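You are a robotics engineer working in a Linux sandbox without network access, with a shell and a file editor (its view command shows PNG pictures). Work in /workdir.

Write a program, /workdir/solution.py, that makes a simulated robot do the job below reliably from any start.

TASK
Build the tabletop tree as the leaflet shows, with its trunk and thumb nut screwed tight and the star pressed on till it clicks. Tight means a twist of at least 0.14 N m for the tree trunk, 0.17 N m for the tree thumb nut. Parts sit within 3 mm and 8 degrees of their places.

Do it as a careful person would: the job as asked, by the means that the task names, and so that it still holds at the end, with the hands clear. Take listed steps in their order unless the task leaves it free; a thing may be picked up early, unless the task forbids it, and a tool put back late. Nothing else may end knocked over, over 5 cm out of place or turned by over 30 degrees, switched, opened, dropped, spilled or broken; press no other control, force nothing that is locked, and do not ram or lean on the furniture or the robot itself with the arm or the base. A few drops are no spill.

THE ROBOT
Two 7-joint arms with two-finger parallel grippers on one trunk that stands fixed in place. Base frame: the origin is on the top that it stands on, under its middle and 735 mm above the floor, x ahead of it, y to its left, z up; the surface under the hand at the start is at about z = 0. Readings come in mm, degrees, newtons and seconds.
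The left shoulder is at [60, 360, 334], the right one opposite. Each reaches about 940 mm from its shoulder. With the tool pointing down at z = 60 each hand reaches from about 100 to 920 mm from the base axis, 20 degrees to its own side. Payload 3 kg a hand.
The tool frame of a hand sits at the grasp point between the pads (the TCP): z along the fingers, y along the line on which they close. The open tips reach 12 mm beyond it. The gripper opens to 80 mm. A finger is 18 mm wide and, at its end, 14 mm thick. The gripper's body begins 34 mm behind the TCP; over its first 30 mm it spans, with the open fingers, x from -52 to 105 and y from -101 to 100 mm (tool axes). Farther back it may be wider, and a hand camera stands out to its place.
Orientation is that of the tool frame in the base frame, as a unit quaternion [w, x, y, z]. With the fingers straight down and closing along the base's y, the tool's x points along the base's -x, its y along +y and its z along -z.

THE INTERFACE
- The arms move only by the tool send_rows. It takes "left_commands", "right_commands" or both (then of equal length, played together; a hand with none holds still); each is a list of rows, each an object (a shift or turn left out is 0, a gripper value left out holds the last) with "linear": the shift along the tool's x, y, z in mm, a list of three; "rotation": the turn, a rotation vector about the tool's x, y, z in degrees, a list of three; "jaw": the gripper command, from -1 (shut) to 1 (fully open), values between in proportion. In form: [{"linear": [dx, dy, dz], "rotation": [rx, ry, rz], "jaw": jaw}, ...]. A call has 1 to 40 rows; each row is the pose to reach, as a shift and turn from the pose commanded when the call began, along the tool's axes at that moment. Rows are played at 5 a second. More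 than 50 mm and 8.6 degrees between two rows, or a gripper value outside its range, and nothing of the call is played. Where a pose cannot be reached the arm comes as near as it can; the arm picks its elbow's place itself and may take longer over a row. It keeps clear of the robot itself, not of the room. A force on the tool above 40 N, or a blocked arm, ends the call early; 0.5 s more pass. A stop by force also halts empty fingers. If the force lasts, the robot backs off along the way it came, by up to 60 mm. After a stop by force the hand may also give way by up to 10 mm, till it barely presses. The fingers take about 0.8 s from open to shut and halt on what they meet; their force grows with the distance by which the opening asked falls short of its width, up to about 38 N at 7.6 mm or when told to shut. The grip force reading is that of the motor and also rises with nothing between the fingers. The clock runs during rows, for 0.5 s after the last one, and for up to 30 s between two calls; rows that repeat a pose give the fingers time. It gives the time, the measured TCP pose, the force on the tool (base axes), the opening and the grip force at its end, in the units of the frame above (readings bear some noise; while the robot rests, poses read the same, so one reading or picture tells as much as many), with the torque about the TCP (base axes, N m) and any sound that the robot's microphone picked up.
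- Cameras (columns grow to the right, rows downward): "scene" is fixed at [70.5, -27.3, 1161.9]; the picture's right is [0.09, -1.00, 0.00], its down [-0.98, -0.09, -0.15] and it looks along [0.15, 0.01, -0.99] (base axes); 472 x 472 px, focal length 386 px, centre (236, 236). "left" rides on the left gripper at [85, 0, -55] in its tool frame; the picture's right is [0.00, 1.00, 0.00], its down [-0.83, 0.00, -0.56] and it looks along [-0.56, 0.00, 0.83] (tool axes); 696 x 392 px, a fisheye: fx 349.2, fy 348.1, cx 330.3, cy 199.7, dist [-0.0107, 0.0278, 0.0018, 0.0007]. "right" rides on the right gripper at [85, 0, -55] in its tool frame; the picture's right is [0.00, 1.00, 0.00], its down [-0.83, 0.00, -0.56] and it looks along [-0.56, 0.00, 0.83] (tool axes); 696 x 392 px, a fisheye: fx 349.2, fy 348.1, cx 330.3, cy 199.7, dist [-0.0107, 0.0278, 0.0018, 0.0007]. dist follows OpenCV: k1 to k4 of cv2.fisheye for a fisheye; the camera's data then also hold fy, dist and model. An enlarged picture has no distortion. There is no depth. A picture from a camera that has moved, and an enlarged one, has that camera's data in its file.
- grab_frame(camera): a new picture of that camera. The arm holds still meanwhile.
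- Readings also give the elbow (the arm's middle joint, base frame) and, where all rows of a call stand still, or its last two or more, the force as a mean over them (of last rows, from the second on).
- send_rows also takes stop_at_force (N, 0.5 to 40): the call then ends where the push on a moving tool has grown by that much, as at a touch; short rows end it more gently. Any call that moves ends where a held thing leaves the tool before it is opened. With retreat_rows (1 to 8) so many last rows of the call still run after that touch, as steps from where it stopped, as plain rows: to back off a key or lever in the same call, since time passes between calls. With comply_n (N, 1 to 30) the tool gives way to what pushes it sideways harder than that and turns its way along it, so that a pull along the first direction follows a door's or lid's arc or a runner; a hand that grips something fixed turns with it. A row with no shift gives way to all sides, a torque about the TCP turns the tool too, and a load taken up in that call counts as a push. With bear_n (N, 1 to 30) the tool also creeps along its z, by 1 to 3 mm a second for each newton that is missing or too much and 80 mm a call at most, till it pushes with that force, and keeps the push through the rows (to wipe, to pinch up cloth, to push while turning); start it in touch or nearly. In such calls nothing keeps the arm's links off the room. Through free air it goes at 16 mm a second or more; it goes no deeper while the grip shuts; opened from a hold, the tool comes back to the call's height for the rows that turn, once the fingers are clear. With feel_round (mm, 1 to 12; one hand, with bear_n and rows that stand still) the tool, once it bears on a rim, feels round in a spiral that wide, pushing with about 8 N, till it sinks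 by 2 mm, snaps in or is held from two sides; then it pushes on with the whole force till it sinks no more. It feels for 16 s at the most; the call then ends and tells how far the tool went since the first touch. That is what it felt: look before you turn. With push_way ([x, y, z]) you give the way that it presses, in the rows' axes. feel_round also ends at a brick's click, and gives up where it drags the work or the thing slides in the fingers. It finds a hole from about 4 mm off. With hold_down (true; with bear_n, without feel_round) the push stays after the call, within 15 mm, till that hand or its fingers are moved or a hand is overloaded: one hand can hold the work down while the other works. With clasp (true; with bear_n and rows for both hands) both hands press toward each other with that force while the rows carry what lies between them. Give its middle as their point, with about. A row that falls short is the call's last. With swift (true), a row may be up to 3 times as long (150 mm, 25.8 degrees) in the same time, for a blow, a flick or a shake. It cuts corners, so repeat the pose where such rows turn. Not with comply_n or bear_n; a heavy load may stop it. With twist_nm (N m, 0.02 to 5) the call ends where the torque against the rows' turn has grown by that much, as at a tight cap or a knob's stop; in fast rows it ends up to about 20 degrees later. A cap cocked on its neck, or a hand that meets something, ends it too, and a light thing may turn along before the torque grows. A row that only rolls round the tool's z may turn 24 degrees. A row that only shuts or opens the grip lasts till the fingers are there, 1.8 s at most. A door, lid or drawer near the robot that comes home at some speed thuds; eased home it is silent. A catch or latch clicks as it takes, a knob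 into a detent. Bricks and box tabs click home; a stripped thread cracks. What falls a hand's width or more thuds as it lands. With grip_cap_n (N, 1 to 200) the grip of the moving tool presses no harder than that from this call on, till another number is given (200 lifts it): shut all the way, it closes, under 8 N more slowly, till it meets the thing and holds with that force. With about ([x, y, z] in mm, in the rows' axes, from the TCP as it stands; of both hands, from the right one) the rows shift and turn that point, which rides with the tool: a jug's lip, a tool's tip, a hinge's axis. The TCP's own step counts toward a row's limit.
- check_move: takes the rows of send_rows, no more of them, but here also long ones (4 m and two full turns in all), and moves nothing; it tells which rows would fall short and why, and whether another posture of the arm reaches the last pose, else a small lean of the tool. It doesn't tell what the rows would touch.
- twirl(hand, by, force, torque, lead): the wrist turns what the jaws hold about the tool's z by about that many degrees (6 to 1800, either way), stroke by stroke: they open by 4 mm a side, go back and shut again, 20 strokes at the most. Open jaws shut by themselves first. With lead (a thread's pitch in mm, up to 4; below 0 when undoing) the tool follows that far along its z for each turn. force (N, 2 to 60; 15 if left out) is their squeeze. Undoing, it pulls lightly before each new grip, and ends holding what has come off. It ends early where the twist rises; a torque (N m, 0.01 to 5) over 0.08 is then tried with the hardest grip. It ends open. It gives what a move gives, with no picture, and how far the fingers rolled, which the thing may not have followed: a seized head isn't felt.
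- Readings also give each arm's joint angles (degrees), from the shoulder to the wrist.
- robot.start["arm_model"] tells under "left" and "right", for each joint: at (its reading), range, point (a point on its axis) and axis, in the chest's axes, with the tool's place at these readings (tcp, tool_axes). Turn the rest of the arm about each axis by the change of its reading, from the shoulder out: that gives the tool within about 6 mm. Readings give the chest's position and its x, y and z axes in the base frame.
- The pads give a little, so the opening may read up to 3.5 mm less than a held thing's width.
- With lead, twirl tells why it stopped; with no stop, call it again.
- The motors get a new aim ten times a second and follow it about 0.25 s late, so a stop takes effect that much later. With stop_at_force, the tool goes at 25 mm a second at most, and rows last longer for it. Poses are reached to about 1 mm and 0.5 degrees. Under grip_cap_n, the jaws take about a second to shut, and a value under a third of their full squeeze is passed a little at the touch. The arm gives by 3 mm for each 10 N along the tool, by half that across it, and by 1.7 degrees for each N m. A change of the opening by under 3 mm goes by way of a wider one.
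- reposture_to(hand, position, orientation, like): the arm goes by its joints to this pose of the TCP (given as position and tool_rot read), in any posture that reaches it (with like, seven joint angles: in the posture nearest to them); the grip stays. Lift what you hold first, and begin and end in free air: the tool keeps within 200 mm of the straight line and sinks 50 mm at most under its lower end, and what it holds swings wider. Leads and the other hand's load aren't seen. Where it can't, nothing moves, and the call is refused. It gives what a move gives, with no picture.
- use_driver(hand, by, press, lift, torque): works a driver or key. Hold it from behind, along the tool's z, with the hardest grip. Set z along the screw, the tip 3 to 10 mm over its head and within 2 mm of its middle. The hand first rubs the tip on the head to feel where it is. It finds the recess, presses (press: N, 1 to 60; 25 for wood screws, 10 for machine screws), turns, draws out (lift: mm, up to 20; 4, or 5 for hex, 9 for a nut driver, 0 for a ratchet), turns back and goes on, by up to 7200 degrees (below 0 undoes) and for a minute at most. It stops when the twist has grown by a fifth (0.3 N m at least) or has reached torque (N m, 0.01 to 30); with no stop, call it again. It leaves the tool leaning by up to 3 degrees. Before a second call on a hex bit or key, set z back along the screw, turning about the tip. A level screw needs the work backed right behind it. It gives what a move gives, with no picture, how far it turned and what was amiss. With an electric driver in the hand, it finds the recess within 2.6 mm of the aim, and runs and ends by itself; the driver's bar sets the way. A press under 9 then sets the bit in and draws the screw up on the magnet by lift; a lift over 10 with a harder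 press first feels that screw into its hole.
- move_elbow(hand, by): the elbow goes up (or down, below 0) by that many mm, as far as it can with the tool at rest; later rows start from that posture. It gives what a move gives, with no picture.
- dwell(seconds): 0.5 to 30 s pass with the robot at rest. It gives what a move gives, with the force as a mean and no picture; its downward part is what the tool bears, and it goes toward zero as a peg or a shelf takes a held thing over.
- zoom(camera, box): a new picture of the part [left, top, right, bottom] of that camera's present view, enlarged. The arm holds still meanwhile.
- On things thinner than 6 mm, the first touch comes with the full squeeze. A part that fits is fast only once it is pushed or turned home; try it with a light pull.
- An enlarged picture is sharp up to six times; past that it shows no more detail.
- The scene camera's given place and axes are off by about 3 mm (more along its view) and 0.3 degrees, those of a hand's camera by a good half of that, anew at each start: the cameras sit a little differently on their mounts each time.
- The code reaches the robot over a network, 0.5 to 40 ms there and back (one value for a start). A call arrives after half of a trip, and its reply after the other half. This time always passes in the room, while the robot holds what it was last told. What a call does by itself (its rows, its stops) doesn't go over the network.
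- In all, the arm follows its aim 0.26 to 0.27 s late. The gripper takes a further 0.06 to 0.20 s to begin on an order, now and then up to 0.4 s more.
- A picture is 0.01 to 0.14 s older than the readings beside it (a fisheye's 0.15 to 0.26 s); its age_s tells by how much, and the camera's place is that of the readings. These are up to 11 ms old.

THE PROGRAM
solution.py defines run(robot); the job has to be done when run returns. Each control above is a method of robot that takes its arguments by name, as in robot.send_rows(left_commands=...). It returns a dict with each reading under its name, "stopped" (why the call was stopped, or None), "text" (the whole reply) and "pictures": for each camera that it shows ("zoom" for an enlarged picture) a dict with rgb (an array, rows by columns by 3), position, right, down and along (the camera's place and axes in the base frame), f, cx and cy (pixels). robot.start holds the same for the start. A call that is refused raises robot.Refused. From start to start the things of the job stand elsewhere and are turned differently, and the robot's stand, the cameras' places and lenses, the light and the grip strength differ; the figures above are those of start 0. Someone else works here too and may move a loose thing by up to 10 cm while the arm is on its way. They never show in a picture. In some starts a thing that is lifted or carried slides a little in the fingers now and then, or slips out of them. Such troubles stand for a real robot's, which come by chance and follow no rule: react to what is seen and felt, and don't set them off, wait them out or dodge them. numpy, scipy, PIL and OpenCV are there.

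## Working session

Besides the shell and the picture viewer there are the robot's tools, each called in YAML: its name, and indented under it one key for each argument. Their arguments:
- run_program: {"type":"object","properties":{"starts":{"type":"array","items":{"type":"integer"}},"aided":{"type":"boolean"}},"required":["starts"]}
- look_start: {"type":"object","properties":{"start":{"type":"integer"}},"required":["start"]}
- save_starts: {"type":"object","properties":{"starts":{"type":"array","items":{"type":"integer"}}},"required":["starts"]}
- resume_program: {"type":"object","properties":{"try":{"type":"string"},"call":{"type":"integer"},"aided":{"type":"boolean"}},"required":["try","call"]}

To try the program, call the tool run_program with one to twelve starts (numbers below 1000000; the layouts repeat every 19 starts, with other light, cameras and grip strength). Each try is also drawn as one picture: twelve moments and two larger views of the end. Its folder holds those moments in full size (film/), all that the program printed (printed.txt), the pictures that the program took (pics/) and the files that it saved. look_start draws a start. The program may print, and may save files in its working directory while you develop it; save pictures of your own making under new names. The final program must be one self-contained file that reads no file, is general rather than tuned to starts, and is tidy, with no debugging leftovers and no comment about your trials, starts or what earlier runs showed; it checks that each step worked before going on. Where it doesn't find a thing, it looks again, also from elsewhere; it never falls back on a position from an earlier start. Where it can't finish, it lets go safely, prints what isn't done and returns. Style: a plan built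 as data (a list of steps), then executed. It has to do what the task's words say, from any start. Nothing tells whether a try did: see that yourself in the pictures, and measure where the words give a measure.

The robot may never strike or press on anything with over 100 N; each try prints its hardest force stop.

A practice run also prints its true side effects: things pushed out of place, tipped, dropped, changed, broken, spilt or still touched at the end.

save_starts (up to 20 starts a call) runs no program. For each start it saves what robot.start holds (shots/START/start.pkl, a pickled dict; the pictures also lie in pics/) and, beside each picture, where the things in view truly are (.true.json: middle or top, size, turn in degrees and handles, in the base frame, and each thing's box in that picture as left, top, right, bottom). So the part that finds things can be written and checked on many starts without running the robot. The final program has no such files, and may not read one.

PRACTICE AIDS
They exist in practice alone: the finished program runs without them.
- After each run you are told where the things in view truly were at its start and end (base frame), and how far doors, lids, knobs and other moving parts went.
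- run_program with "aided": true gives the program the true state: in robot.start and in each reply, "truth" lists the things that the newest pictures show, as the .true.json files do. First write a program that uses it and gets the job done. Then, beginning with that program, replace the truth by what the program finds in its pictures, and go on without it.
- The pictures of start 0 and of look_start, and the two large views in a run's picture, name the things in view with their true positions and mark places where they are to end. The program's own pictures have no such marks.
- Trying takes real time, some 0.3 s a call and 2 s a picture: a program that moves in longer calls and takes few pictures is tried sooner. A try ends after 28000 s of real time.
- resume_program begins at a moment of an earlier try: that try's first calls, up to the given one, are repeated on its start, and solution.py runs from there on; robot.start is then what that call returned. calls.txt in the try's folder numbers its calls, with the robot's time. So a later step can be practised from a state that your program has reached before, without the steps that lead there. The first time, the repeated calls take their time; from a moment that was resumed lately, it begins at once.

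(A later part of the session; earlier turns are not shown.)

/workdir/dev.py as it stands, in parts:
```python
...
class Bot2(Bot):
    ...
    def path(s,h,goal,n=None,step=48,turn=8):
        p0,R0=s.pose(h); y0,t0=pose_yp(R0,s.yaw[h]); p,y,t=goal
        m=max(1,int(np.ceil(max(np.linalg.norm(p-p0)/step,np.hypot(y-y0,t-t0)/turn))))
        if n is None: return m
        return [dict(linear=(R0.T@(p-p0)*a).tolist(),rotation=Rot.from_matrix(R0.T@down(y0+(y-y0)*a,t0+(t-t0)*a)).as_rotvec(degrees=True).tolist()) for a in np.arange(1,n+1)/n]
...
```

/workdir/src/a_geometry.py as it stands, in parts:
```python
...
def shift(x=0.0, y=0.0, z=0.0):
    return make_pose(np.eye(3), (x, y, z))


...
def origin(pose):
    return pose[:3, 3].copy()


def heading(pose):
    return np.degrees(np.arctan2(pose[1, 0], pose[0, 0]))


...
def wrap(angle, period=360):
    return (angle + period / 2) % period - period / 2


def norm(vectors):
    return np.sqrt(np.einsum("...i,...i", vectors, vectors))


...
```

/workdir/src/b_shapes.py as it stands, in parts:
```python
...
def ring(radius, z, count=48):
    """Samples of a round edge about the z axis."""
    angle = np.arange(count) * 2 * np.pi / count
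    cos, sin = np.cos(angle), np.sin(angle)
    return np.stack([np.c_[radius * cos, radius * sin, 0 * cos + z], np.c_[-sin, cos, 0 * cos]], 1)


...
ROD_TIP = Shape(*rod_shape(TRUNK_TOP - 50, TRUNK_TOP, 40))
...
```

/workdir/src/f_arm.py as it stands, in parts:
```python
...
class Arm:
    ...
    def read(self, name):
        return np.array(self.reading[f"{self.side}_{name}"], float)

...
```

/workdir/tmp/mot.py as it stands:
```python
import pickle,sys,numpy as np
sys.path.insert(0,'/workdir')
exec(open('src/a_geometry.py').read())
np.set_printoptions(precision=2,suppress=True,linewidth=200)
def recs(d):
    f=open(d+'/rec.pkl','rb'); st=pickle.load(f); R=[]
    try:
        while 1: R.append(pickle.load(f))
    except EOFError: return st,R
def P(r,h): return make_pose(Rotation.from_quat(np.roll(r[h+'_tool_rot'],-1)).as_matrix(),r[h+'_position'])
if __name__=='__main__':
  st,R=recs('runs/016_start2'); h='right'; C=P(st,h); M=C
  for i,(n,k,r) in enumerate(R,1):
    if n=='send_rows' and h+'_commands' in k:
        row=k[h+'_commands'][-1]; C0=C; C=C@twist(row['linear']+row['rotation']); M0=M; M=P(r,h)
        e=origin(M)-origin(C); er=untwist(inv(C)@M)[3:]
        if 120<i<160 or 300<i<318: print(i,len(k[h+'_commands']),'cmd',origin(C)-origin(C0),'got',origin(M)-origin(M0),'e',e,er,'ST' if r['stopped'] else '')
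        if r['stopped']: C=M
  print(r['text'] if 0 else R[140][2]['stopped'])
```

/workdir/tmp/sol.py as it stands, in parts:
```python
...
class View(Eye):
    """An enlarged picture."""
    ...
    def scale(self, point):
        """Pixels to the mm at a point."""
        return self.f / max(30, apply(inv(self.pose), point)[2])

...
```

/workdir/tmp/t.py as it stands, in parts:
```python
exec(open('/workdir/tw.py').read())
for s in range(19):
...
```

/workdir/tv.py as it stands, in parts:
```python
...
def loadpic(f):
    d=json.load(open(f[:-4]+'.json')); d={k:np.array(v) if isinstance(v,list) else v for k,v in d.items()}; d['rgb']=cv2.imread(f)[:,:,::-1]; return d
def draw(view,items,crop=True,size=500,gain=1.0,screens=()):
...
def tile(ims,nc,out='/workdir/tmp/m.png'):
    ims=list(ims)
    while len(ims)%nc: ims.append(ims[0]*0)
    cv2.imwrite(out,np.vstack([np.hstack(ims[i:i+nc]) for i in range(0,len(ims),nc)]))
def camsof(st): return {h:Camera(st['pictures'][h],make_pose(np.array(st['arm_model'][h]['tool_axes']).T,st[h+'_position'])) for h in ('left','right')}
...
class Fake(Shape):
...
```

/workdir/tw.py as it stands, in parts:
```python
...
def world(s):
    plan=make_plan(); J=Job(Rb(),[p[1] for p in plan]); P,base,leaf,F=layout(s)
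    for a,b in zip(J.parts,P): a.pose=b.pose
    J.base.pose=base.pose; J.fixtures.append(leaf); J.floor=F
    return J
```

View /workdir/runs/016_start13/film.png

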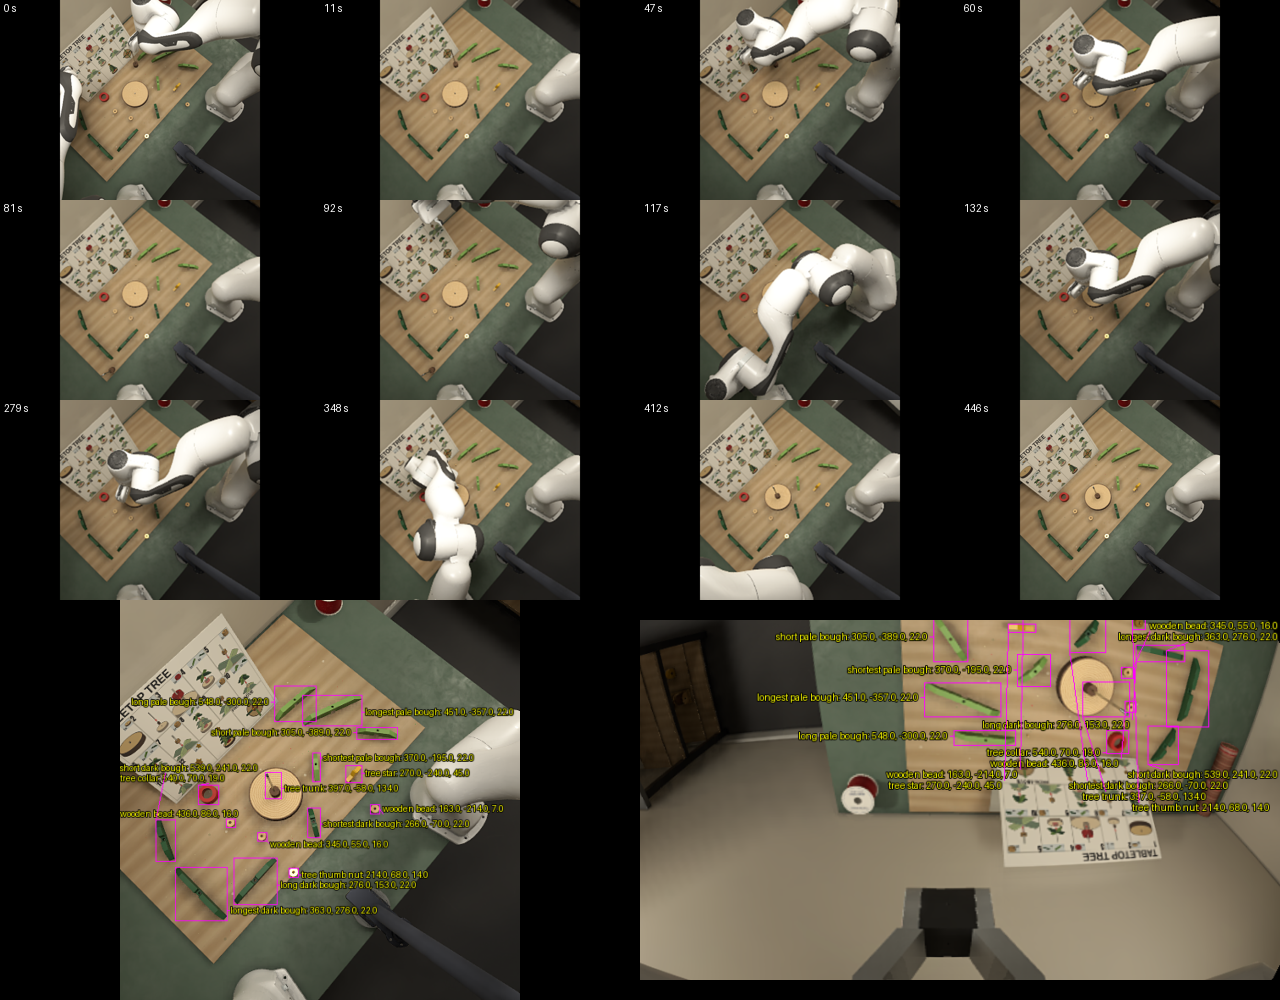

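```bash
cd /workdir; cat > tmp/el.py <<'E'
import sys; sys.path.insert(0,'/workdir/tmp')
from mot import *
st,R=recs(sys.argv[1]); h=sys.argv[2]
for i,(n,k,r) in enumerate(R,1):
    if (h+'_commands' in k and len(k[h+'_commands'])>8 or k.get('hand')==h or isinstance(r,dict) and r.get('stopped') and 'block' in r['stopped']) and isinstance(r,dict) and int(sys.argv[3])<=i<=int(sys.argv[4]):
        print(i,n[:6],np.round(r[h+'_position']),'elbow',np.round(r[h+'_elbow']),np.round(r[h+'_joint angles']),(r['stopped'] or '')[:70])
print([ (a,b) for a,b in zip(range(7),st['arm_model'][h]['range'])])
E
python3 tmp/el.py runs/016_start13 left 0 200; python3 tmp/el.py runs/016_start2 right 0 400 | awk 'NR%3==0'
```

```text
10 send_r [331. 399. 701.] elbow [-46. 390. 643.] [ 10. -34.  -9.  93.  -6. 121.   0.] 
39 send_r [544. 231. 436.] elbow [165. 332. 644.] [ 16.   5.  -4.  95.   6. 104.  12.] 
45 send_r [330. 399. 699.] elbow [-46. 410. 639.] [ 17. -35. -12.  93.  -8. 121.   3.] 
83 send_r [468.  28. 256.] elbow [152. 210. 609.] [  82.   23.  -61.  115.   54.   89. -144.] 
84 send_r [451. -50. 120.] elbow [212. 121. 496.] [  70.   49.  -44.   95.   60.   99. -160.] 
85 send_r [450. -52.  59.] elbow [221. 106. 462.] [  68.   56.  -41.   92.   62.   96. -162.] 
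86 send_r [425. -58.  59.] elbow [208. 104. 478.] [  70.   53.  -40.   97.   63.   93. -162.] 
123 send_r [416. 318. 528.] elbow [ -0. 137. 563.] [ 116.   57. -146.  126.   43.  103.  -85.] 
132 send_r [543. 229. 435.] elbow [181. 137. 538.] [  80.   53. -103.   90.   43.  123.  -23.] 
133 move_e [543. 229. 436.] elbow [158. 290. 640.] [ 74.  11. -66.  94.  13. 105.   6.] 
139 send_r [311. 241. 453.] elbow [ 24. 537. 605.] [ 65. -46. -32. 133.  -7. 104.  44.] stopped in row 2 (left hand): the arm was blocked; the commanded pose 
146 send_r [319. 260. 490.] elbow [ 14. 536. 602.] [ 62. -46. -29. 128.  -8. 108.  42.] stopped in row 4 (left hand): the arm was blocked (forearm on somethin
153 send_r [325. 281. 522.] elbow [  8. 533. 605.] [ 60. -46. -28. 123. -10. 112.  40.] stopped in row 5 (left hand): the arm was blocked (forearm on somethin
160 send_r [327. 285. 524.] elbow [  3. 532. 605.] [ 59. -46. -28. 123. -10. 111.  38.] stopped in row 5 (left hand): the arm was blocked (forearm on somethin
[(0, [-164.0, 164.0]), (1, [-99.0, 99.0]), (2, [-164.0, 164.0]), (3, [6.0, 174.0]), (4, [-164.0, 164.0]), (5, [-33.0, 179.0]), (6, [-209.0, 119.0])]
19 send_r [ 327. -402.  702.] elbow [ -49. -408.  639.] [ 17. -35. -12.  93.  -8. 121.   3.] 
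131 send_r [336.  36. 232.] elbow [  78. -326.  658.] [ 51.  -8.   5. 150.  54.  21. -82.] 
147 send_r [424.  -2. 250.] elbow [ 102. -323.  656.] [ 42.  -5.   0. 143.  48.  30. -88.] stopped in row 9 (right hand): the force on the tool changed by as muc
166 send_r [ 328. -396.  700.] elbow [ -45. -330.  642.] [-14. -34.   3.  93.   2. 121. -10.] 
182 send_r [462.  -4.  78.] elbow [ 252. -273.  583.] [  16.   26.   22.  128.   20.   32. -115.] 
190 send_r [424. -21. 258.] elbow [  82. -321.  657.] [ 19.  -8.  22. 142.  32.  36. -74.] 
207 send_r [422. -19. 246.] elbow [  91. -316.  655.] [ 19.  -6.  22. 143.  32.  34. -74.] 
228 send_r [439.  -2. 121.] elbow [ 215. -287.  613.] [  14.   18.   24.  134.   46.   32. -119.] 
235 send_r [336.  32. 223.] elbow [  68. -310.  655.] [ 25.  -8.  32. 150.  62.  22. -89.] 
249 send_r [425.  -8. 249.] elbow [  89. -316.  659.] [ 17.  -6.  24. 143.  48.  32. -87.] stopped in row 4 (right hand): the force on the tool changed by as muc
269 send_r [ 440. -339.   93.] elbow [ 183. -369.  635.] [  -2.    8.   -2.  151.   49.   40. -147.] 
280 send_r [433. 123. 220.] elbow [ 249. -222.  568.] [  29.   31.   21.   93.   12.   78. -136.] 
294 send_r [471.  41. 237.] elbow [ 240. -258.  584.] [  21.   25.   20.   99.   11.   81. -143.] stopped in row 9 (right hand): the force on the tool changed by as muc
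312 send_r [467.  42. 237.] elbow [ 237. -260.  592.] [  21.   24.   20.  100.   11.   80. -143.] stopped in row 7 (right hand): the force on the tool changed by as muc
330 send_r [472.  42. 237.] elbow [ 242. -261.  588.] [  20.   25.   21.   99.   10.   80. -143.] stopped in row 7 (right hand): the force on the tool changed by as muc
348 send_r [469.  46. 237.] elbow [ 242. -260.  586.] [  20.   25.   21.   99.   10.   80. -142.] stopped in row 9 (right hand): the force on the tool changed by as muc
366 send_r [466.  42. 237.] elbow [ 240. -266.  591.] [  20.   24.   22.  100.   10.   80. -143.] stopped in row 8 (right hand): the force on the tool changed by as muc
379 send_r [467.  39. 208.] elbow [ 246. -262.  580.] [  20.   26.   22.  102.   10.   76. -143.] stopped in row 6 (right hand): the force on the tool changed by as muc
```

```bash
cd /workdir; for s in 2 7 13; do grep -B3 'sight_tip' runs/016_start$s/log.txt | grep -o '#[0-9]* zoom' | tr -d '#zom' | tr '\n' ' '; echo; ls runs/016_start$s/pics | grep zoom.png | cut -c1-3 | tr '\n' ' '; echo; done; grep -c zoom runs/016_start2/log.txt; head -c 600 runs/016_start2/calls.txt; cat tw.py
```

```text
31  33  101  103  132  134  186  188  234  236  279  281  
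004 005 006 007 009 010 014 015 016 017 020 021 027 029 038 041 042 107 109 118 120 121 136 138 143 145 152 155 156 185 187 191 192 194 195 198 199 201 202 210 212 213 236 238 242 243 245 246 249 250 252 253 261 263 264 293 295 299 301 308 310 311 415 417 
30  32  102  104  134  136  185  187  
004 005 006 007 009 010 014 015 016 017 020 021 025 028 037 039 040 110 112 121 123 124 138 141 147 149 157 159 160 196 198 202 204 211 213 214 227 230 
30  32  63  65  
004 005 006 007 009 010 014 015 016 017 020 021 025 028 037 039 050 051 054 055 059 060 062 063 067 070 079 081 082 159 160 162 163 166 167 169 170 173 174 177 178 181 182 184 185 
64
1 4.2 s send_rows
2 6.0 s send_rows
3 6.0 s zoom
4 6.1 s zoom
5 6.5 s zoom
6 6.6 s zoom
7 8.6 s send_rows
8 8.7 s zoom
9 8.7 s zoom
10 11.2 s send_rows
11 14.0 s send_rows
12 14.0 s zoom
13 14.1 s zoom
14 14.5 s zoom
15 14.6 s zoom
16 16.6 s send_rows
17 16.6 s zoom
18 16.7 s zoom
19 43.8 s send_rows
20 44.5 s send_rows
21 49.6 s send_rows
22 49.6 s zoom
23 51.2 s send_rows
24 51.2 s zoom
25 55.0 s send_rows
26 57.0 s send_rows
27 59.3 s send_rows
28 60.3 s send_rows
29 61.4 s send_rows
30 64.4 s send_rows
31 64.5 s zoom
32 65.8 s send_rows
33 65.9 s zoom
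34 66.2 s zoom
35 68.9 s send_rows
36 exec(open('/workdir/tv.py').read().replace('[a-e]','[a-z]'))
st=pickle.load(open('shots/0/start.pkl','rb'))
class Rb: start=st
def world(s):
    plan=make_plan(); J=Job(Rb(),[p[1] for p in plan]); P,base,leaf,F=layout(s)
    for a,b in zip(J.parts,P): a.pose=b.pose
    J.base.pose=base.pose; J.fixtures.append(leaf); J.floor=F
    return J
```

```bash
cd /workdir; cat >> tw.py <<'E'
def recs(d):
    f=open(d+'/rec.pkl','rb'); st=pickle.load(f); R=[]
    try:
        while 1: R.append(pickle.load(f))
    except EOFError: return st,R
class Run:
    def __init__(s,d,state=None):
        s.d=d; s.st,s.R=recs(d); s.C=camsof(s.st)
        S=s.S=pickle.load(open(sorted(glob.glob(d+'/state*.pkl'),key=os.path.getmtime)[-1] if state is None else f'{d}/state{state}.pkl','rb'))
        for h,(f,w) in zip(('left','right'),S['fix']): s.C[h].fix,s.C[h].wood=f,w
        s.pic=dict(zip([i for i,r in enumerate(s.R,1) if r[0]=='zoom'],sorted(glob.glob(d+'/pics/*_zoom.png'),key=lambda f:int(os.path.basename(f).split('_')[0]))))
    def view(s,i):
        v=View(loadpic(s.pic[i]),s.C[s.R[i-1][1]['camera']]); v.truth={t['name']:t for t in s.R[i-1][2].get('truth') or []}; return v
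E
cat > tmp/t1.py <<'E'
exec(open('/workdir/tw.py').read())
ims=[]
for s,calls,B in((2,[101,103,132,134,279,281],(421,40)),(7,[185,187],(420,-110))):
    r=Run(f'runs/016_start{s}')
    for c in calls:
        v=r.view(c); ims.append(draw(v,[(ROD_TIP,shift(*B,35))],size=300)); print(c,round(v.scale(np.array([*B,230])),1),origin(v.pose)-[*B,232])
r=Run('runs/016_start13',0) if 0 else None
st13,R=recs('runs/016_start13'); C=camsof(st13); P=sorted(glob.glob('runs/016_start13/pics/*_zoom.png')); Z=[i for i,r in enumerate(R,1) if r[0]=='zoom']
for c in (30,32,63,65):
    v=View(loadpic(P[Z.index(c)]),C['right']); ims.append(draw(v,[(Fake([ring(12,0,8)]),shift(420,-60,38))],size=300))
tile(ims,4)
E
python3 tmp/t1.py
```

```text
101 10.1 [-32.97  87.86  92.61]
103 10.4 [-31.99 -82.73  90.52]
132 8.4 [ -85.4  -107.43    7.92]
134 8.6 [  81.98 -108.15    3.89]
279 8.2 [116.16 -84.41  -5.31]
281 8.5 [116.54  83.8   -5.29]
185 8.1 [112.39 -84.04  -8.75]
187 8.4 [115.6   84.25  -3.34]Traceback (most recent call last):
  File "/workdir/tmp/t1.py", line 10, in <module>
    v=View(loadpic(P[Z.index(c)]),C['right']); ims.append(draw(v,[(Fake([ring(12,0,8)]),shift(420,-60,38))],size=300))
                                                          ~~~~^^^^^^^^^^^^^^^^^^^^^^^^^^^^^^^^^^^^^^^^^^^^^^^^^^^^^^^
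  File "<string>", line 12, in draw
  File "<string>", line 316, in outline
  File "<string>", line 154, in outline
  File "<string>", line 164, in hides
AttributeError: 'Fake' object has no attribute 'radius'
```

View /workdir/tmp/m.png

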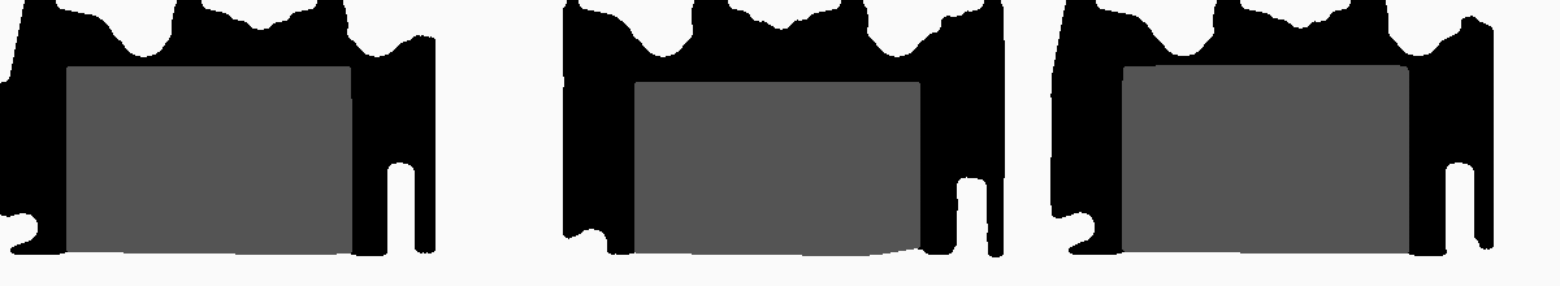

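```bash
cd /workdir; sed -i 's/(Fake(\[ring(12,0,8)\]),shift(420,-60,38))/(Shape([drum(1,0,1)],[ring(12,0,8)]),shift(420,-60,38))/' tmp/t1.py; python3 tmp/t1.py >/dev/null
```

```text
(no output)
```

View /workdir/tmp/m.png

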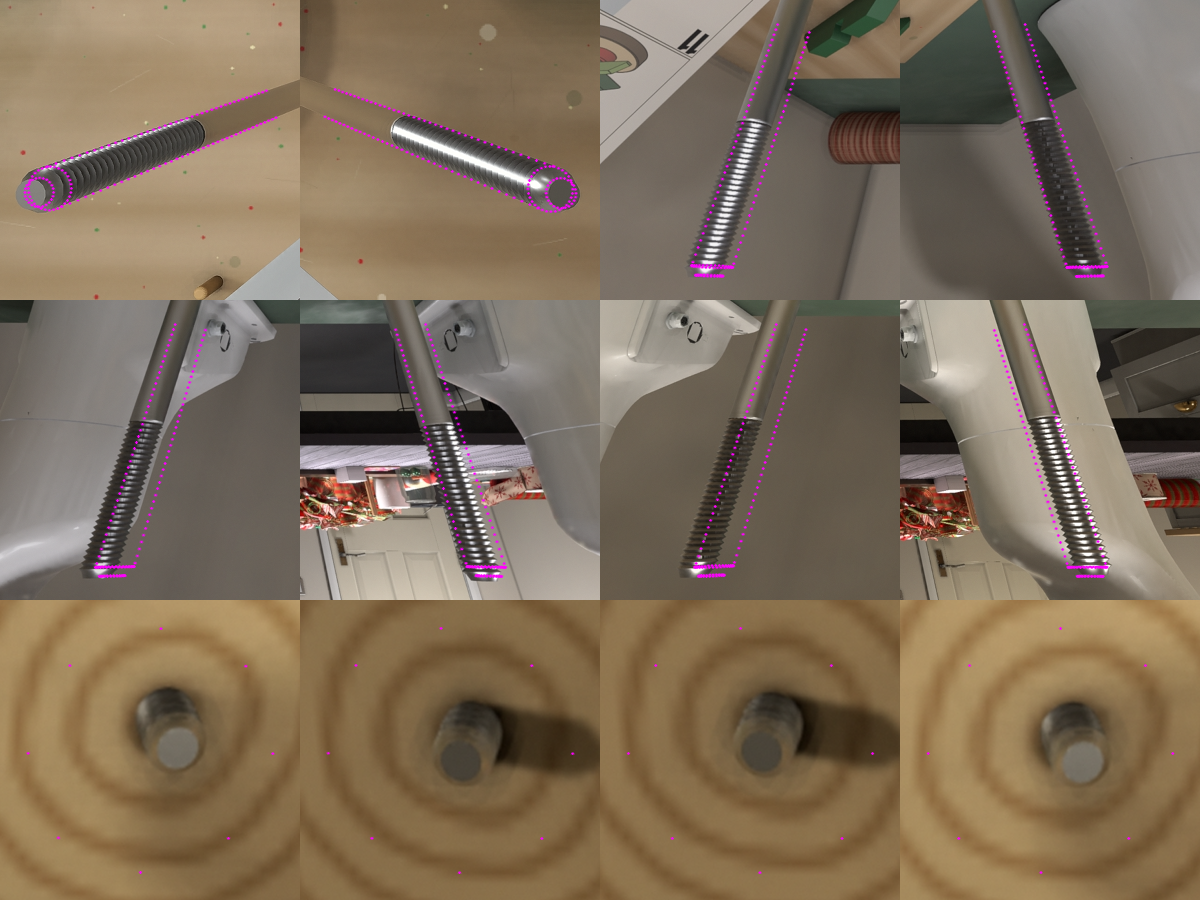

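```bash
cd /workdir; cat > tmp/t2.py <<'E'
exec(open('/workdir/tw.py').read())
for s in (2,7):
  r=Run(f'runs/016_start{s}')
  for c in sorted(r.pic):
    if c+1 in r.pic and c-1 not in r.pic and r.R[c-2][0]=='send_rows':
        h=r.R[c-1][1]['camera']; a,b=loadpic(r.pic[c]),loadpic(r.pic[c+1])
        print(c,'age',a.get('age_s'),'move end->zoom',np.array(r.R[c-1][2].get(h+'_position',[0,0,0]))-r.R[c-2][2][h+'_position'] if h+'_position' in r.R[c-1][2] else '', 'zoom->next',b['position']-a['position'],[r.R[i][2].get('t') for i in (c-2,c-1,c)])
print(r.R[c-1][2]['text'][:600]); print(r.R[c-1][2].keys())
E
python3 tmp/t2.py | cut -c1-300 | tail -22
```

```text
134 age 0.206 move end->zoom  zoom->next [0.  0.1 0.2] [346.2, None, None]
168 age 0.228 move end->zoom  zoom->next [ 0.   0.  -0.1] [392.0, None, None]
171 age 0.235 move end->zoom  zoom->next [0.1 0.  0. ] [394.3, None, None]
175 age 0.196 move end->zoom  zoom->next [-0.1  0.   0. ] [399.9, None, None]
178 age 0.213 move end->zoom  zoom->next [0.  0.1 0. ] [402.1, None, None]
188 age 0.205 move end->zoom  zoom->next [0.1 0.1 0.1] [429.1, None, None]
216 age 0.243 move end->zoom  zoom->next [ 0.   0.1 -0.1] [469.1, None, None]
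219 age 0.222 move end->zoom  zoom->next [0. 0. 0.] [472.2, None, None]
223 age 0.223 move end->zoom  zoom->next [ 0.  -0.1  0. ] [477.7, None, None]
226 age 0.197 move end->zoom  zoom->next [0.1 0.  0. ] [480.0, None, None]
236 age 0.214 move end->zoom  zoom->next [ 0.  -0.1  0.1] [507.4, None, None]
281 age 0.222 move end->zoom  zoom->next [0.1 0.  0.1] [570.2, None, None]
3 age 0.23 move end->zoom  zoom->next [0. 0. 0.] [5.3, None, None]
8 age 0.225 move end->zoom  zoom->next [0.1 0.  0. ] [7.8, None, None]
12 age 0.214 move end->zoom  zoom->next [-0.1 -0.1  0. ] [12.9, None, None]
17 age 0.216 move end->zoom  zoom->next [0.1 0.  0. ] [15.5, None, None]
32 age 0.219 move end->zoom  zoom->next [ 0.  -0.2  0. ] [59.4, None, None]
104 age 0.23 move end->zoom  zoom->next [0. 0. 0.] [258.8, None, None]
136 age 0.218 move end->zoom  zoom->next [0. 0. 0.] [319.4, None, None]
187 age 0.236 move end->zoom  zoom->next [ 0.2 -0.1  0.1] [389.4, None, None]
1.32 times; it has an f, cx and cy of its own
dict_keys(['stopped', 'text', '1.32 times; it has an f, cx and cy of its own', 'truth'])
```

```bash
cd /workdir; cat tmp/x1.py; grep -v '#' runs/016_start0/log.txt | cut -c12-260 | sed -n '1,3p;40,44p'; cat tmp/feas.py; python3 - <<'E'
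exec(open('/workdir/tw.py').read())
for s in range(19):
    J=world(s)
    for p in J.parts:
        if p.pose is None: print(s,p.name,'missing'); continue
        for a in J.arms:
            d=(p.middle-a.reach.shoulder)[:2]
            if norm(d)<235: print(s,p.name,p.middle,'r %.0f bearing %.0f yaw-bearing %.0f'%(norm(d),np.degrees(np.arctan2(d[1],d[0])),wrap(heading(p.pose)-np.degrees(np.arctan2(d[1],d[0])),180)))
E
```

```text
if abs(P.start['left_position'][0]-612.9)>0.2: _run(P)
else:
    L,R=Arm(P,'left'),Arm(P,'right')
    R.travel(shift(330,-400,700)@pointing(0,0)); log('elbow %s'%R.read('elbow'))
    L.travel(shift(330,-200,300)@pointing(-60,0))
    def chk(arm,T):
        rows=arm.rows([up(250,T),T]); 
        try: t=P.r.check_move(**rows)['text']
        except P.Refused as e: t=str(e)
        return t
    for bearing in (-25,0,45,90):
        for r in (130,160,190,220):
            for yaw,pitch in ((-170,0),(-100,0),(-10,0),(-100,-30),(-100,30)):
                T=shift(60,-360,24)@turn(z=bearing)@shift(r)@turn(z=-bearing)@pointing(yaw,pitch)
                log('L b%d r%d y%d p%d strain %.1f %s'%(bearing,r,yaw,pitch,L.reach.solve(T[None])[0][0],chk(L,T)[:150]))
    L.travel(shift(330,400,700)@pointing(0,0)); R.travel(shift(400,-360,300)@pointing(0,0))
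    for r in (140,170,200,230,260):
        for yaw,pitch in ((0,0),(-90,0),(90,0),(0,30),(90,-30),(90,30)):
            T=shift(60+r,-360,24)@pointing(yaw,pitch)
            log('R r%d y%d p%d strain %.1f %s'%(r,yaw,pitch,R.reach.solve(T[None])[0][0],chk(R,T)[:250]))
elbow [ -45.1 -368.3  643.4]
L b-25 r130 y-170 p0 strain 1.7 left hand would fall short: row 1, 2 (row 1: the arm would meet the other arm; short by 21.0 mm and 9.0 degrees; no clear posture reaches the last pos
L b-25 r130 y-100 p0 strain 1.7 left hand would fall short: row 1, 2 (row 1: the arm would meet the other arm; short by 88.0 mm and 14.0 degrees; no clear posture reaches the last po
L b0 r220 y-100 p-30 strain 0.0 every row is in reach
L b0 r220 y-100 p30 strain inf left hand would fall short: row 1, 2 (row 1: the arm is stretched; short by 51.0 mm and 15.0 degrees; no clear posture reaches the last pose from here
L b45 r130 y-170 p0 strain 0.0 left hand would fall short: row 1, 2 (row 1: the arm would meet the other arm; short by 25.0 mm and 14.0 degrees; no clear posture reaches the last po
L b45 r130 y-100 p0 strain 0.0 left hand would fall short: row 1, 2 (row 1: the arm would meet the other arm; short by 75.0 mm and 15.0 degrees; no clear posture reaches the last po
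L b45 r130 y-10 p0 strain 0.0 left hand would fall short: row 1, 2 (row 1: the arm would meet the other arm; short by 48.0 mm and 12.0 degrees; no clear posture reaches the last po
exec(open('/workdir/tv.py').read())
st=pickle.load(open('shots/0/start.pkl','rb')); R={h:Reach(st['arm_model'][h],np.array(st['chest position'])) for h in('left','right')}
COL=[Thing(COLUMN,shift(*r.shoulder[:2])) for r in R.values()]
print(len(HAND.skin),len(FINGER.skin))
def pitch(h):
    M=h.tool[:3,:3]; return round(np.degrees(np.arctan2(-M[0,2],-M[2,2])))
for s in map(int,sys.argv[1:]):
    P,base,leaf,F=layout(s); t0=time.time(); out=[]
    for p in P:
        if p.pose is None: out.append(p.name+' ?'); p.pose=base.pose@p.seat; continue
        S=Space([q for q in P if q is not p and q.pose is not None]+[base,leaf]+COL,F)
        opts=[(a.cost+b.cost+a.hold.cost,h,a,b) for h in R for a,b in zip(ways_to_take(R[h],S,p),ways_to_seat(R[h],S,p,base.pose,p.holds))]
        c,h,a,b=min(opts,key=lambda o:o[0])
        n=p.name.replace(' bough','').replace('longest','L').replace('shortest','S')
        if not np.isfinite(c): out.append(f'{n} NONE {p.middle.round()} take {min(o[2].cost for o in opts):.1f} put {min(o[3].cost for o in opts):.1f}')
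        elif c>6+(7 if 0<p.fall else 0) or s==0: out.append('%s %s %.1f(%.1f,%.1f) x%.0f p%d%s'%(n,h[0],c,a.cost,b.cost,a.hold.tool[0,3],pitch(a.hold),' short%.0f'%b.short if b.short else ''))
        p.pose=base.pose@p.seat
    print(s,origin(base.pose)[:2],'%.0fs'%(time.time()-t0),' | '.join(out),flush=True)
0 shortest pale bough [ 216. -429.   22.] r 171 bearing -24 yaw-bearing -79
0 star [ 220.  -340.    44.8] r 161 bearing 7 yaw-bearing 83
1 long dark bough [218. 240.  22.] r 198 bearing -37 yaw-bearing 75
1 long pale bough [ 248. -407.   22.] r 194 bearing -14 yaw-bearing -79
1 bead [  78. -228.    7.] r 133 bearing 82 yaw-bearing -32
1 short pale bough [ 131. -183.   19.] r 191 bearing 68 yaw-bearing -72
1 star [ 220.  -240.    44.8] r 200 bearing 37 yaw-bearing 53
2 shortest dark bough [292. 392.  22.] r 234 bearing 8 yaw-bearing 12
3 long pale bough [ 195. -227.   21.] r 190 bearing 45 yaw-bearing -45
3 short pale bough [ 225. -383.   22.] r 167 bearing -8 yaw-bearing 4
3 shortest pale bough [ 271. -438.   22.] r 225 bearing -20 yaw-bearing 8
3 star [ 270.  -290.    44.8] r 221 bearing 18 yaw-bearing 72
4 thumb nut [ 215. -326.   14.] r 159 bearing 12 yaw-bearing 14
4 star [ 220.  -240.    44.8] r 200 bearing 37 yaw-bearing 53
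5 longest dark bough [213. 362.  22.] r 153 bearing 1 yaw-bearing -60
6 long pale bough [ 236. -353.   22.] r 176 bearing 2 yaw-bearing 37
6 shortest dark bough [224. 271.  22.] r 187 bearing -28 yaw-bearing 52
6 star [ 220.  -240.    44.8] r 200 bearing 37 yaw-bearing 53
7 long pale bough [ 273. -400.   22.] r 217 bearing -11 yaw-bearing 7
7 thumb nut [ 235. -338.   14.] r 176 bearing 7 yaw-bearing 75
7 star [ 270.  -290.    44.8] r 221 bearing 18 yaw-bearing 72
8 shortest dark bough [266. 302.  22.] r 214 bearing -16 yaw-bearing -28
8 shortest pale bough [ 233. -248.   22.] r 206 bearing 33 yaw-bearing -44
9 long pale bough [ 181. -260.   19.] r 157 bearing 40 yaw-bearing 9
9 star [ 270.  -290.    44.8] r 221 bearing 18 yaw-bearing 72
10 long pale bough [ 231. -236.   22.] r 211 bearing 36 yaw-bearing -32
10 star [ 270.  -290.    44.8] r 221 bearing 18 yaw-bearing 72
13 bead [ 163. -214.    7.] r 179 bearing 55 yaw-bearing -89
14 long pale bough [ 165. -230.   21.] r 167 bearing 51 yaw-bearing -39
14 bead [126. 177.   7.] r 195 bearing -70 yaw-bearing 45
14 thumb nut [190. 285.  14.] r 150 bearing -30 yaw-bearing 83
15 short pale bough [ 271. -352.   22.] r 211 bearing 2 yaw-bearing -61
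16 bead [ 214. -199.   16.] r 223 bearing 46 yaw-bearing 47
16 thumb nut [ 155. -215.    5.] r 173 bearing 57 yaw-bearing 60
16 star [ 270.  -290.    44.8] r 221 bearing 18 yaw-bearing 72
17 short pale bough [ 230. -419.   22.] r 180 bearing -19 yaw-bearing 78
17 star [ 220.  -290.    44.8] r 175 bearing 24 yaw-bearing 66
18 star [ 220.  -340.    44.8] r 161 bearing 7 yaw-bearing 83
```

```bash
cd /workdir; grep -v '#' runs/016_start0/log.txt | cut -c12-400 | grep -E '^(L b(0|45|90) r1[369]0 y-170|L b0 r1[69]0|R r(140|170|200) )' | sed -e 's/hand would fall short//' -e 's/the arm would meet/meets/g' -e 's/no clear posture reaches the last pose from here/NOPOST/' -e 's/short by//' -e 's/degrees/deg/g'| cut -c1-170; python3 -c "
import pickle
st=pickle.load(open('shots/0/start.pkl','rb'))
for k,v in st['arm_model']['right'].items(): print(k,v)
import json
for t in json.load(open('shots/0/pics/000_scene.true.json'))['things']:
    if 'star' in t['name'] or 'shortest pale' in t['name']: print(t)
"
```

```text
L b0 r130 y-170 p0 strain 0.0 left : row 2 (row 2: meets the other arm;  208.0 mm and 0.0 deg; no clear posture reaches the last pose 
L b0 r160 y-170 p0 strain 0.0 left : row 2 (row 2: meets the other arm;  156.0 mm and 0.0 deg; another posture of the arm reaches the 
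L b0 r160 y-100 p0 strain 0.0 left : row 1, 2 (row 1: meets the other arm;  15.0 mm and 3.0 deg; no clear posture reaches the last pos
L b0 r160 y-10 p0 strain 0.0 left : row 1, 2 (row 1: meets the other arm;  27.0 mm and 7.0 deg; no clear posture reaches the last pos
L b0 r160 y-100 p-30 strain 0.0 left : row 1, 2 (row 1: meets the other arm;  6.0 mm and 1.0 deg; no clear posture reaches the last pose
L b0 r160 y-100 p30 strain inf left : row 1, 2 (row 1: the arm is stretched;  49.0 mm and 12.0 deg; NOPOST
L b0 r190 y-170 p0 strain 0.0 every row is in reach
L b0 r190 y-100 p0 strain 0.0 left : row 2 (row 2: meets the robot's body;  95.0 mm and 0.0 deg; no clear posture reaches the last pos
L b0 r190 y-10 p0 strain 0.0 left : row 2 (row 2: meets the robot's body;  81.0 mm and 0.0 deg; no clear posture reaches the last pos
L b0 r190 y-100 p-30 strain 0.0 left : row 2 (row 2: meets the robot's body;  92.0 mm and 0.0 deg; no clear posture reaches the last pos
L b0 r190 y-100 p30 strain inf left : row 1, 2 (row 1: the arm is stretched;  49.0 mm and 13.0 deg; NOPOST
L b45 r130 y-170 p0 strain 0.0 left : row 1, 2 (row 1: meets the other arm;  25.0 mm and 14.0 deg; no clear posture reaches the last po
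L b45 r160 y-170 p0 strain 0.0 left : row 2 (row 2: meets the robot's body;  18.0 mm and 0.0 deg; no clear posture reaches the last pos
L b45 r190 y-170 p0 strain 0.0 every row is in reach
L b90 r130 y-170 p0 strain 0.0 left : row 1, 2 (row 1: meets the other arm;  102.0 mm and 41.0 deg; no clear posture reaches the last p
L b90 r160 y-170 p0 strain 0.0 left : row 1, 2 (row 1: meets the other arm;  88.0 mm and 36.0 deg; no clear posture reaches the last po
L b90 r190 y-170 p0 strain 0.0 left : row 1, 2 (row 1: meets the other arm;  66.0 mm and 26.0 deg; no clear posture reaches the last po
R r140 y0 p0 strain inf right : row 1, 2 (row 1: meets the robot's body;  68.0 mm and 0.0 deg; NOPOST)
R r140 y-90 p0 strain inf right : row 1, 2 (row 1: meets the robot's body;  63.0 mm and 29.0 deg; NOPOST)
R r140 y90 p0 strain inf right : row 1, 2 (row 1: joint 2, 4 at its end (1 is at the shoulder);  53.0 mm and 23.0 deg; NOPOST)
R r140 y0 p30 strain inf right : row 2 (row 2: meets the robot's body;  219.0 mm and 0.0 deg; NOPOST; it does with the tool turned by [0.0, 15.0, 0.0] deg about the base 
R r140 y90 p-30 strain inf right : row 1, 2 (row 1: joint 2, 4 at its end (1 is at the shoulder);  89.0 mm and 41.0 deg; NOPOST)
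R r140 y90 p30 strain inf right : row 1, 2 (row 1: meets the robot's body;  38.0 mm and 18.0 deg; NOPOST)
R r170 y0 p0 strain inf right : row 1, 2 (row 1: meets the robot's body;  40.0 mm and 0.0 deg; NOPOST; it does with the tool turned by [0.0, 30.0, 0.0] deg about the base
R r170 y-90 p0 strain inf right : row 1, 2 (row 1: meets the robot's body;  36.0 mm and 19.0 deg; NOPOST; it does with the tool turned by [0.0, 30.0, 0.0] deg about the b
R r170 y90 p0 strain inf right : row 1, 2 (row 1: meets the robot's body;  30.0 mm and 16.0 deg; NOPOST; it does with the tool turned by [0.0, 30.0, 0.0] deg about the ba
R r170 y0 p30 strain inf every row is in reach
R r170 y90 p-30 strain inf right : row 1, 2 (row 1: joint 2, 4 at its end (1 is at the shoulder);  58.0 mm and 32.0 deg; NOPOST; it does with the tool turned by [0.0, 26.
R r170 y90 p30 strain inf right : row 1, 2 (row 1: meets the robot's body;  19.0 mm and 11.0 deg; NOPOST; it does with the tool turned by [0.0, 26.0, -15.0] deg about the
R r200 y0 p0 strain inf right : row 1, 2 (row 1: meets the robot's body;  13.0 mm and 0.0 deg; NOPOST; it does with the tool turned by [-11.0, 11.0, 0.0] deg about the ba
R r200 y-90 p0 strain inf right : row 1, 2 (row 1: meets the robot's body;  10.0 mm and 6.0 deg; NOPOST; it does with the tool turned by [0.0, 15.0, 0.0] deg about the ba
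R r200 y90 p0 strain inf right : row 1, 2 (row 1: meets the robot's body;  10.0 mm and 6.0 deg; NOPOST; it does with the tool turned by [-11.0, 11.0, 0.0] deg about the b
R r200 y0 p30 strain 1.8 every row is in reach
R r200 y90 p-30 strain inf right : row 2 (row 2: meets the robot's body;  228.0 mm and 0.0 deg; NOPOST; it does with the tool turned by [-11.0, 9.0, 5.0] deg about the ba
R r200 y90 p30 strain inf right : row 2 (row 2: meets the robot's body;  250.0 mm and 1.0 deg; NOPOST; it does with the tool turned by [-11.0, 9.0, -5.0] deg about the ba
at [4.83, -25.56, 4.53, 142.65, 2.2, 62.84, 7.92]
range [[-164.0, 164.0], [-99.0, 99.0], [-164.0, 164.0], [6.0, 174.0], [-164.0, 164.0], [-33.0, 179.0], [-209.0, 119.0]]
point [[60.0, -360.0, 0.0], [60.0, -360.0, 0.0], [-75.8, -371.5, 285.1], [-2.5, -358.7, 320.6], [372.8, -303.3, 218.7], [372.8, -303.3, 218.7], [460.0, -291.2, 111.7]]
axis [[0.0, 0.0, 1.0], [-0.0842, 0.9964, 0.0], [-0.4299, -0.0363, 0.9022], [-0.155, 0.9873, -0.0341], [0.8813, 0.1226, -0.4564], [-0.1378, 0.9905, 0.0], [0.0001, 0.0, -1.0]]
slides [False, False, False, False, False, False, False]
tcp [460.0, -291.2, 11.7]
tool_axes [[-1.0, 0.0001, -0.0001], [0.0001, 1.0, 0.0], [0.0001, 0.0, -1.0]]
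{'name': 'shortest pale bough', 'centre': [216.0, -429.0, 22.0], 'size': [85.0, 14.0, 26.0], 'yaw': 77.0, 'tilt': 0, 'foot_top_z': [9.0, 35.0], 'box': [361, 252, 390, 265]}
{'name': 'tree star', 'centre': [220.0, -340.0, 45.0], 'size': [57.0, 12.0, 56.0], 'yaw': -90.0, 'tilt': 0, 'foot_top_z': [17.0, 73.0], 'box': [340, 250, 359, 256]}
```

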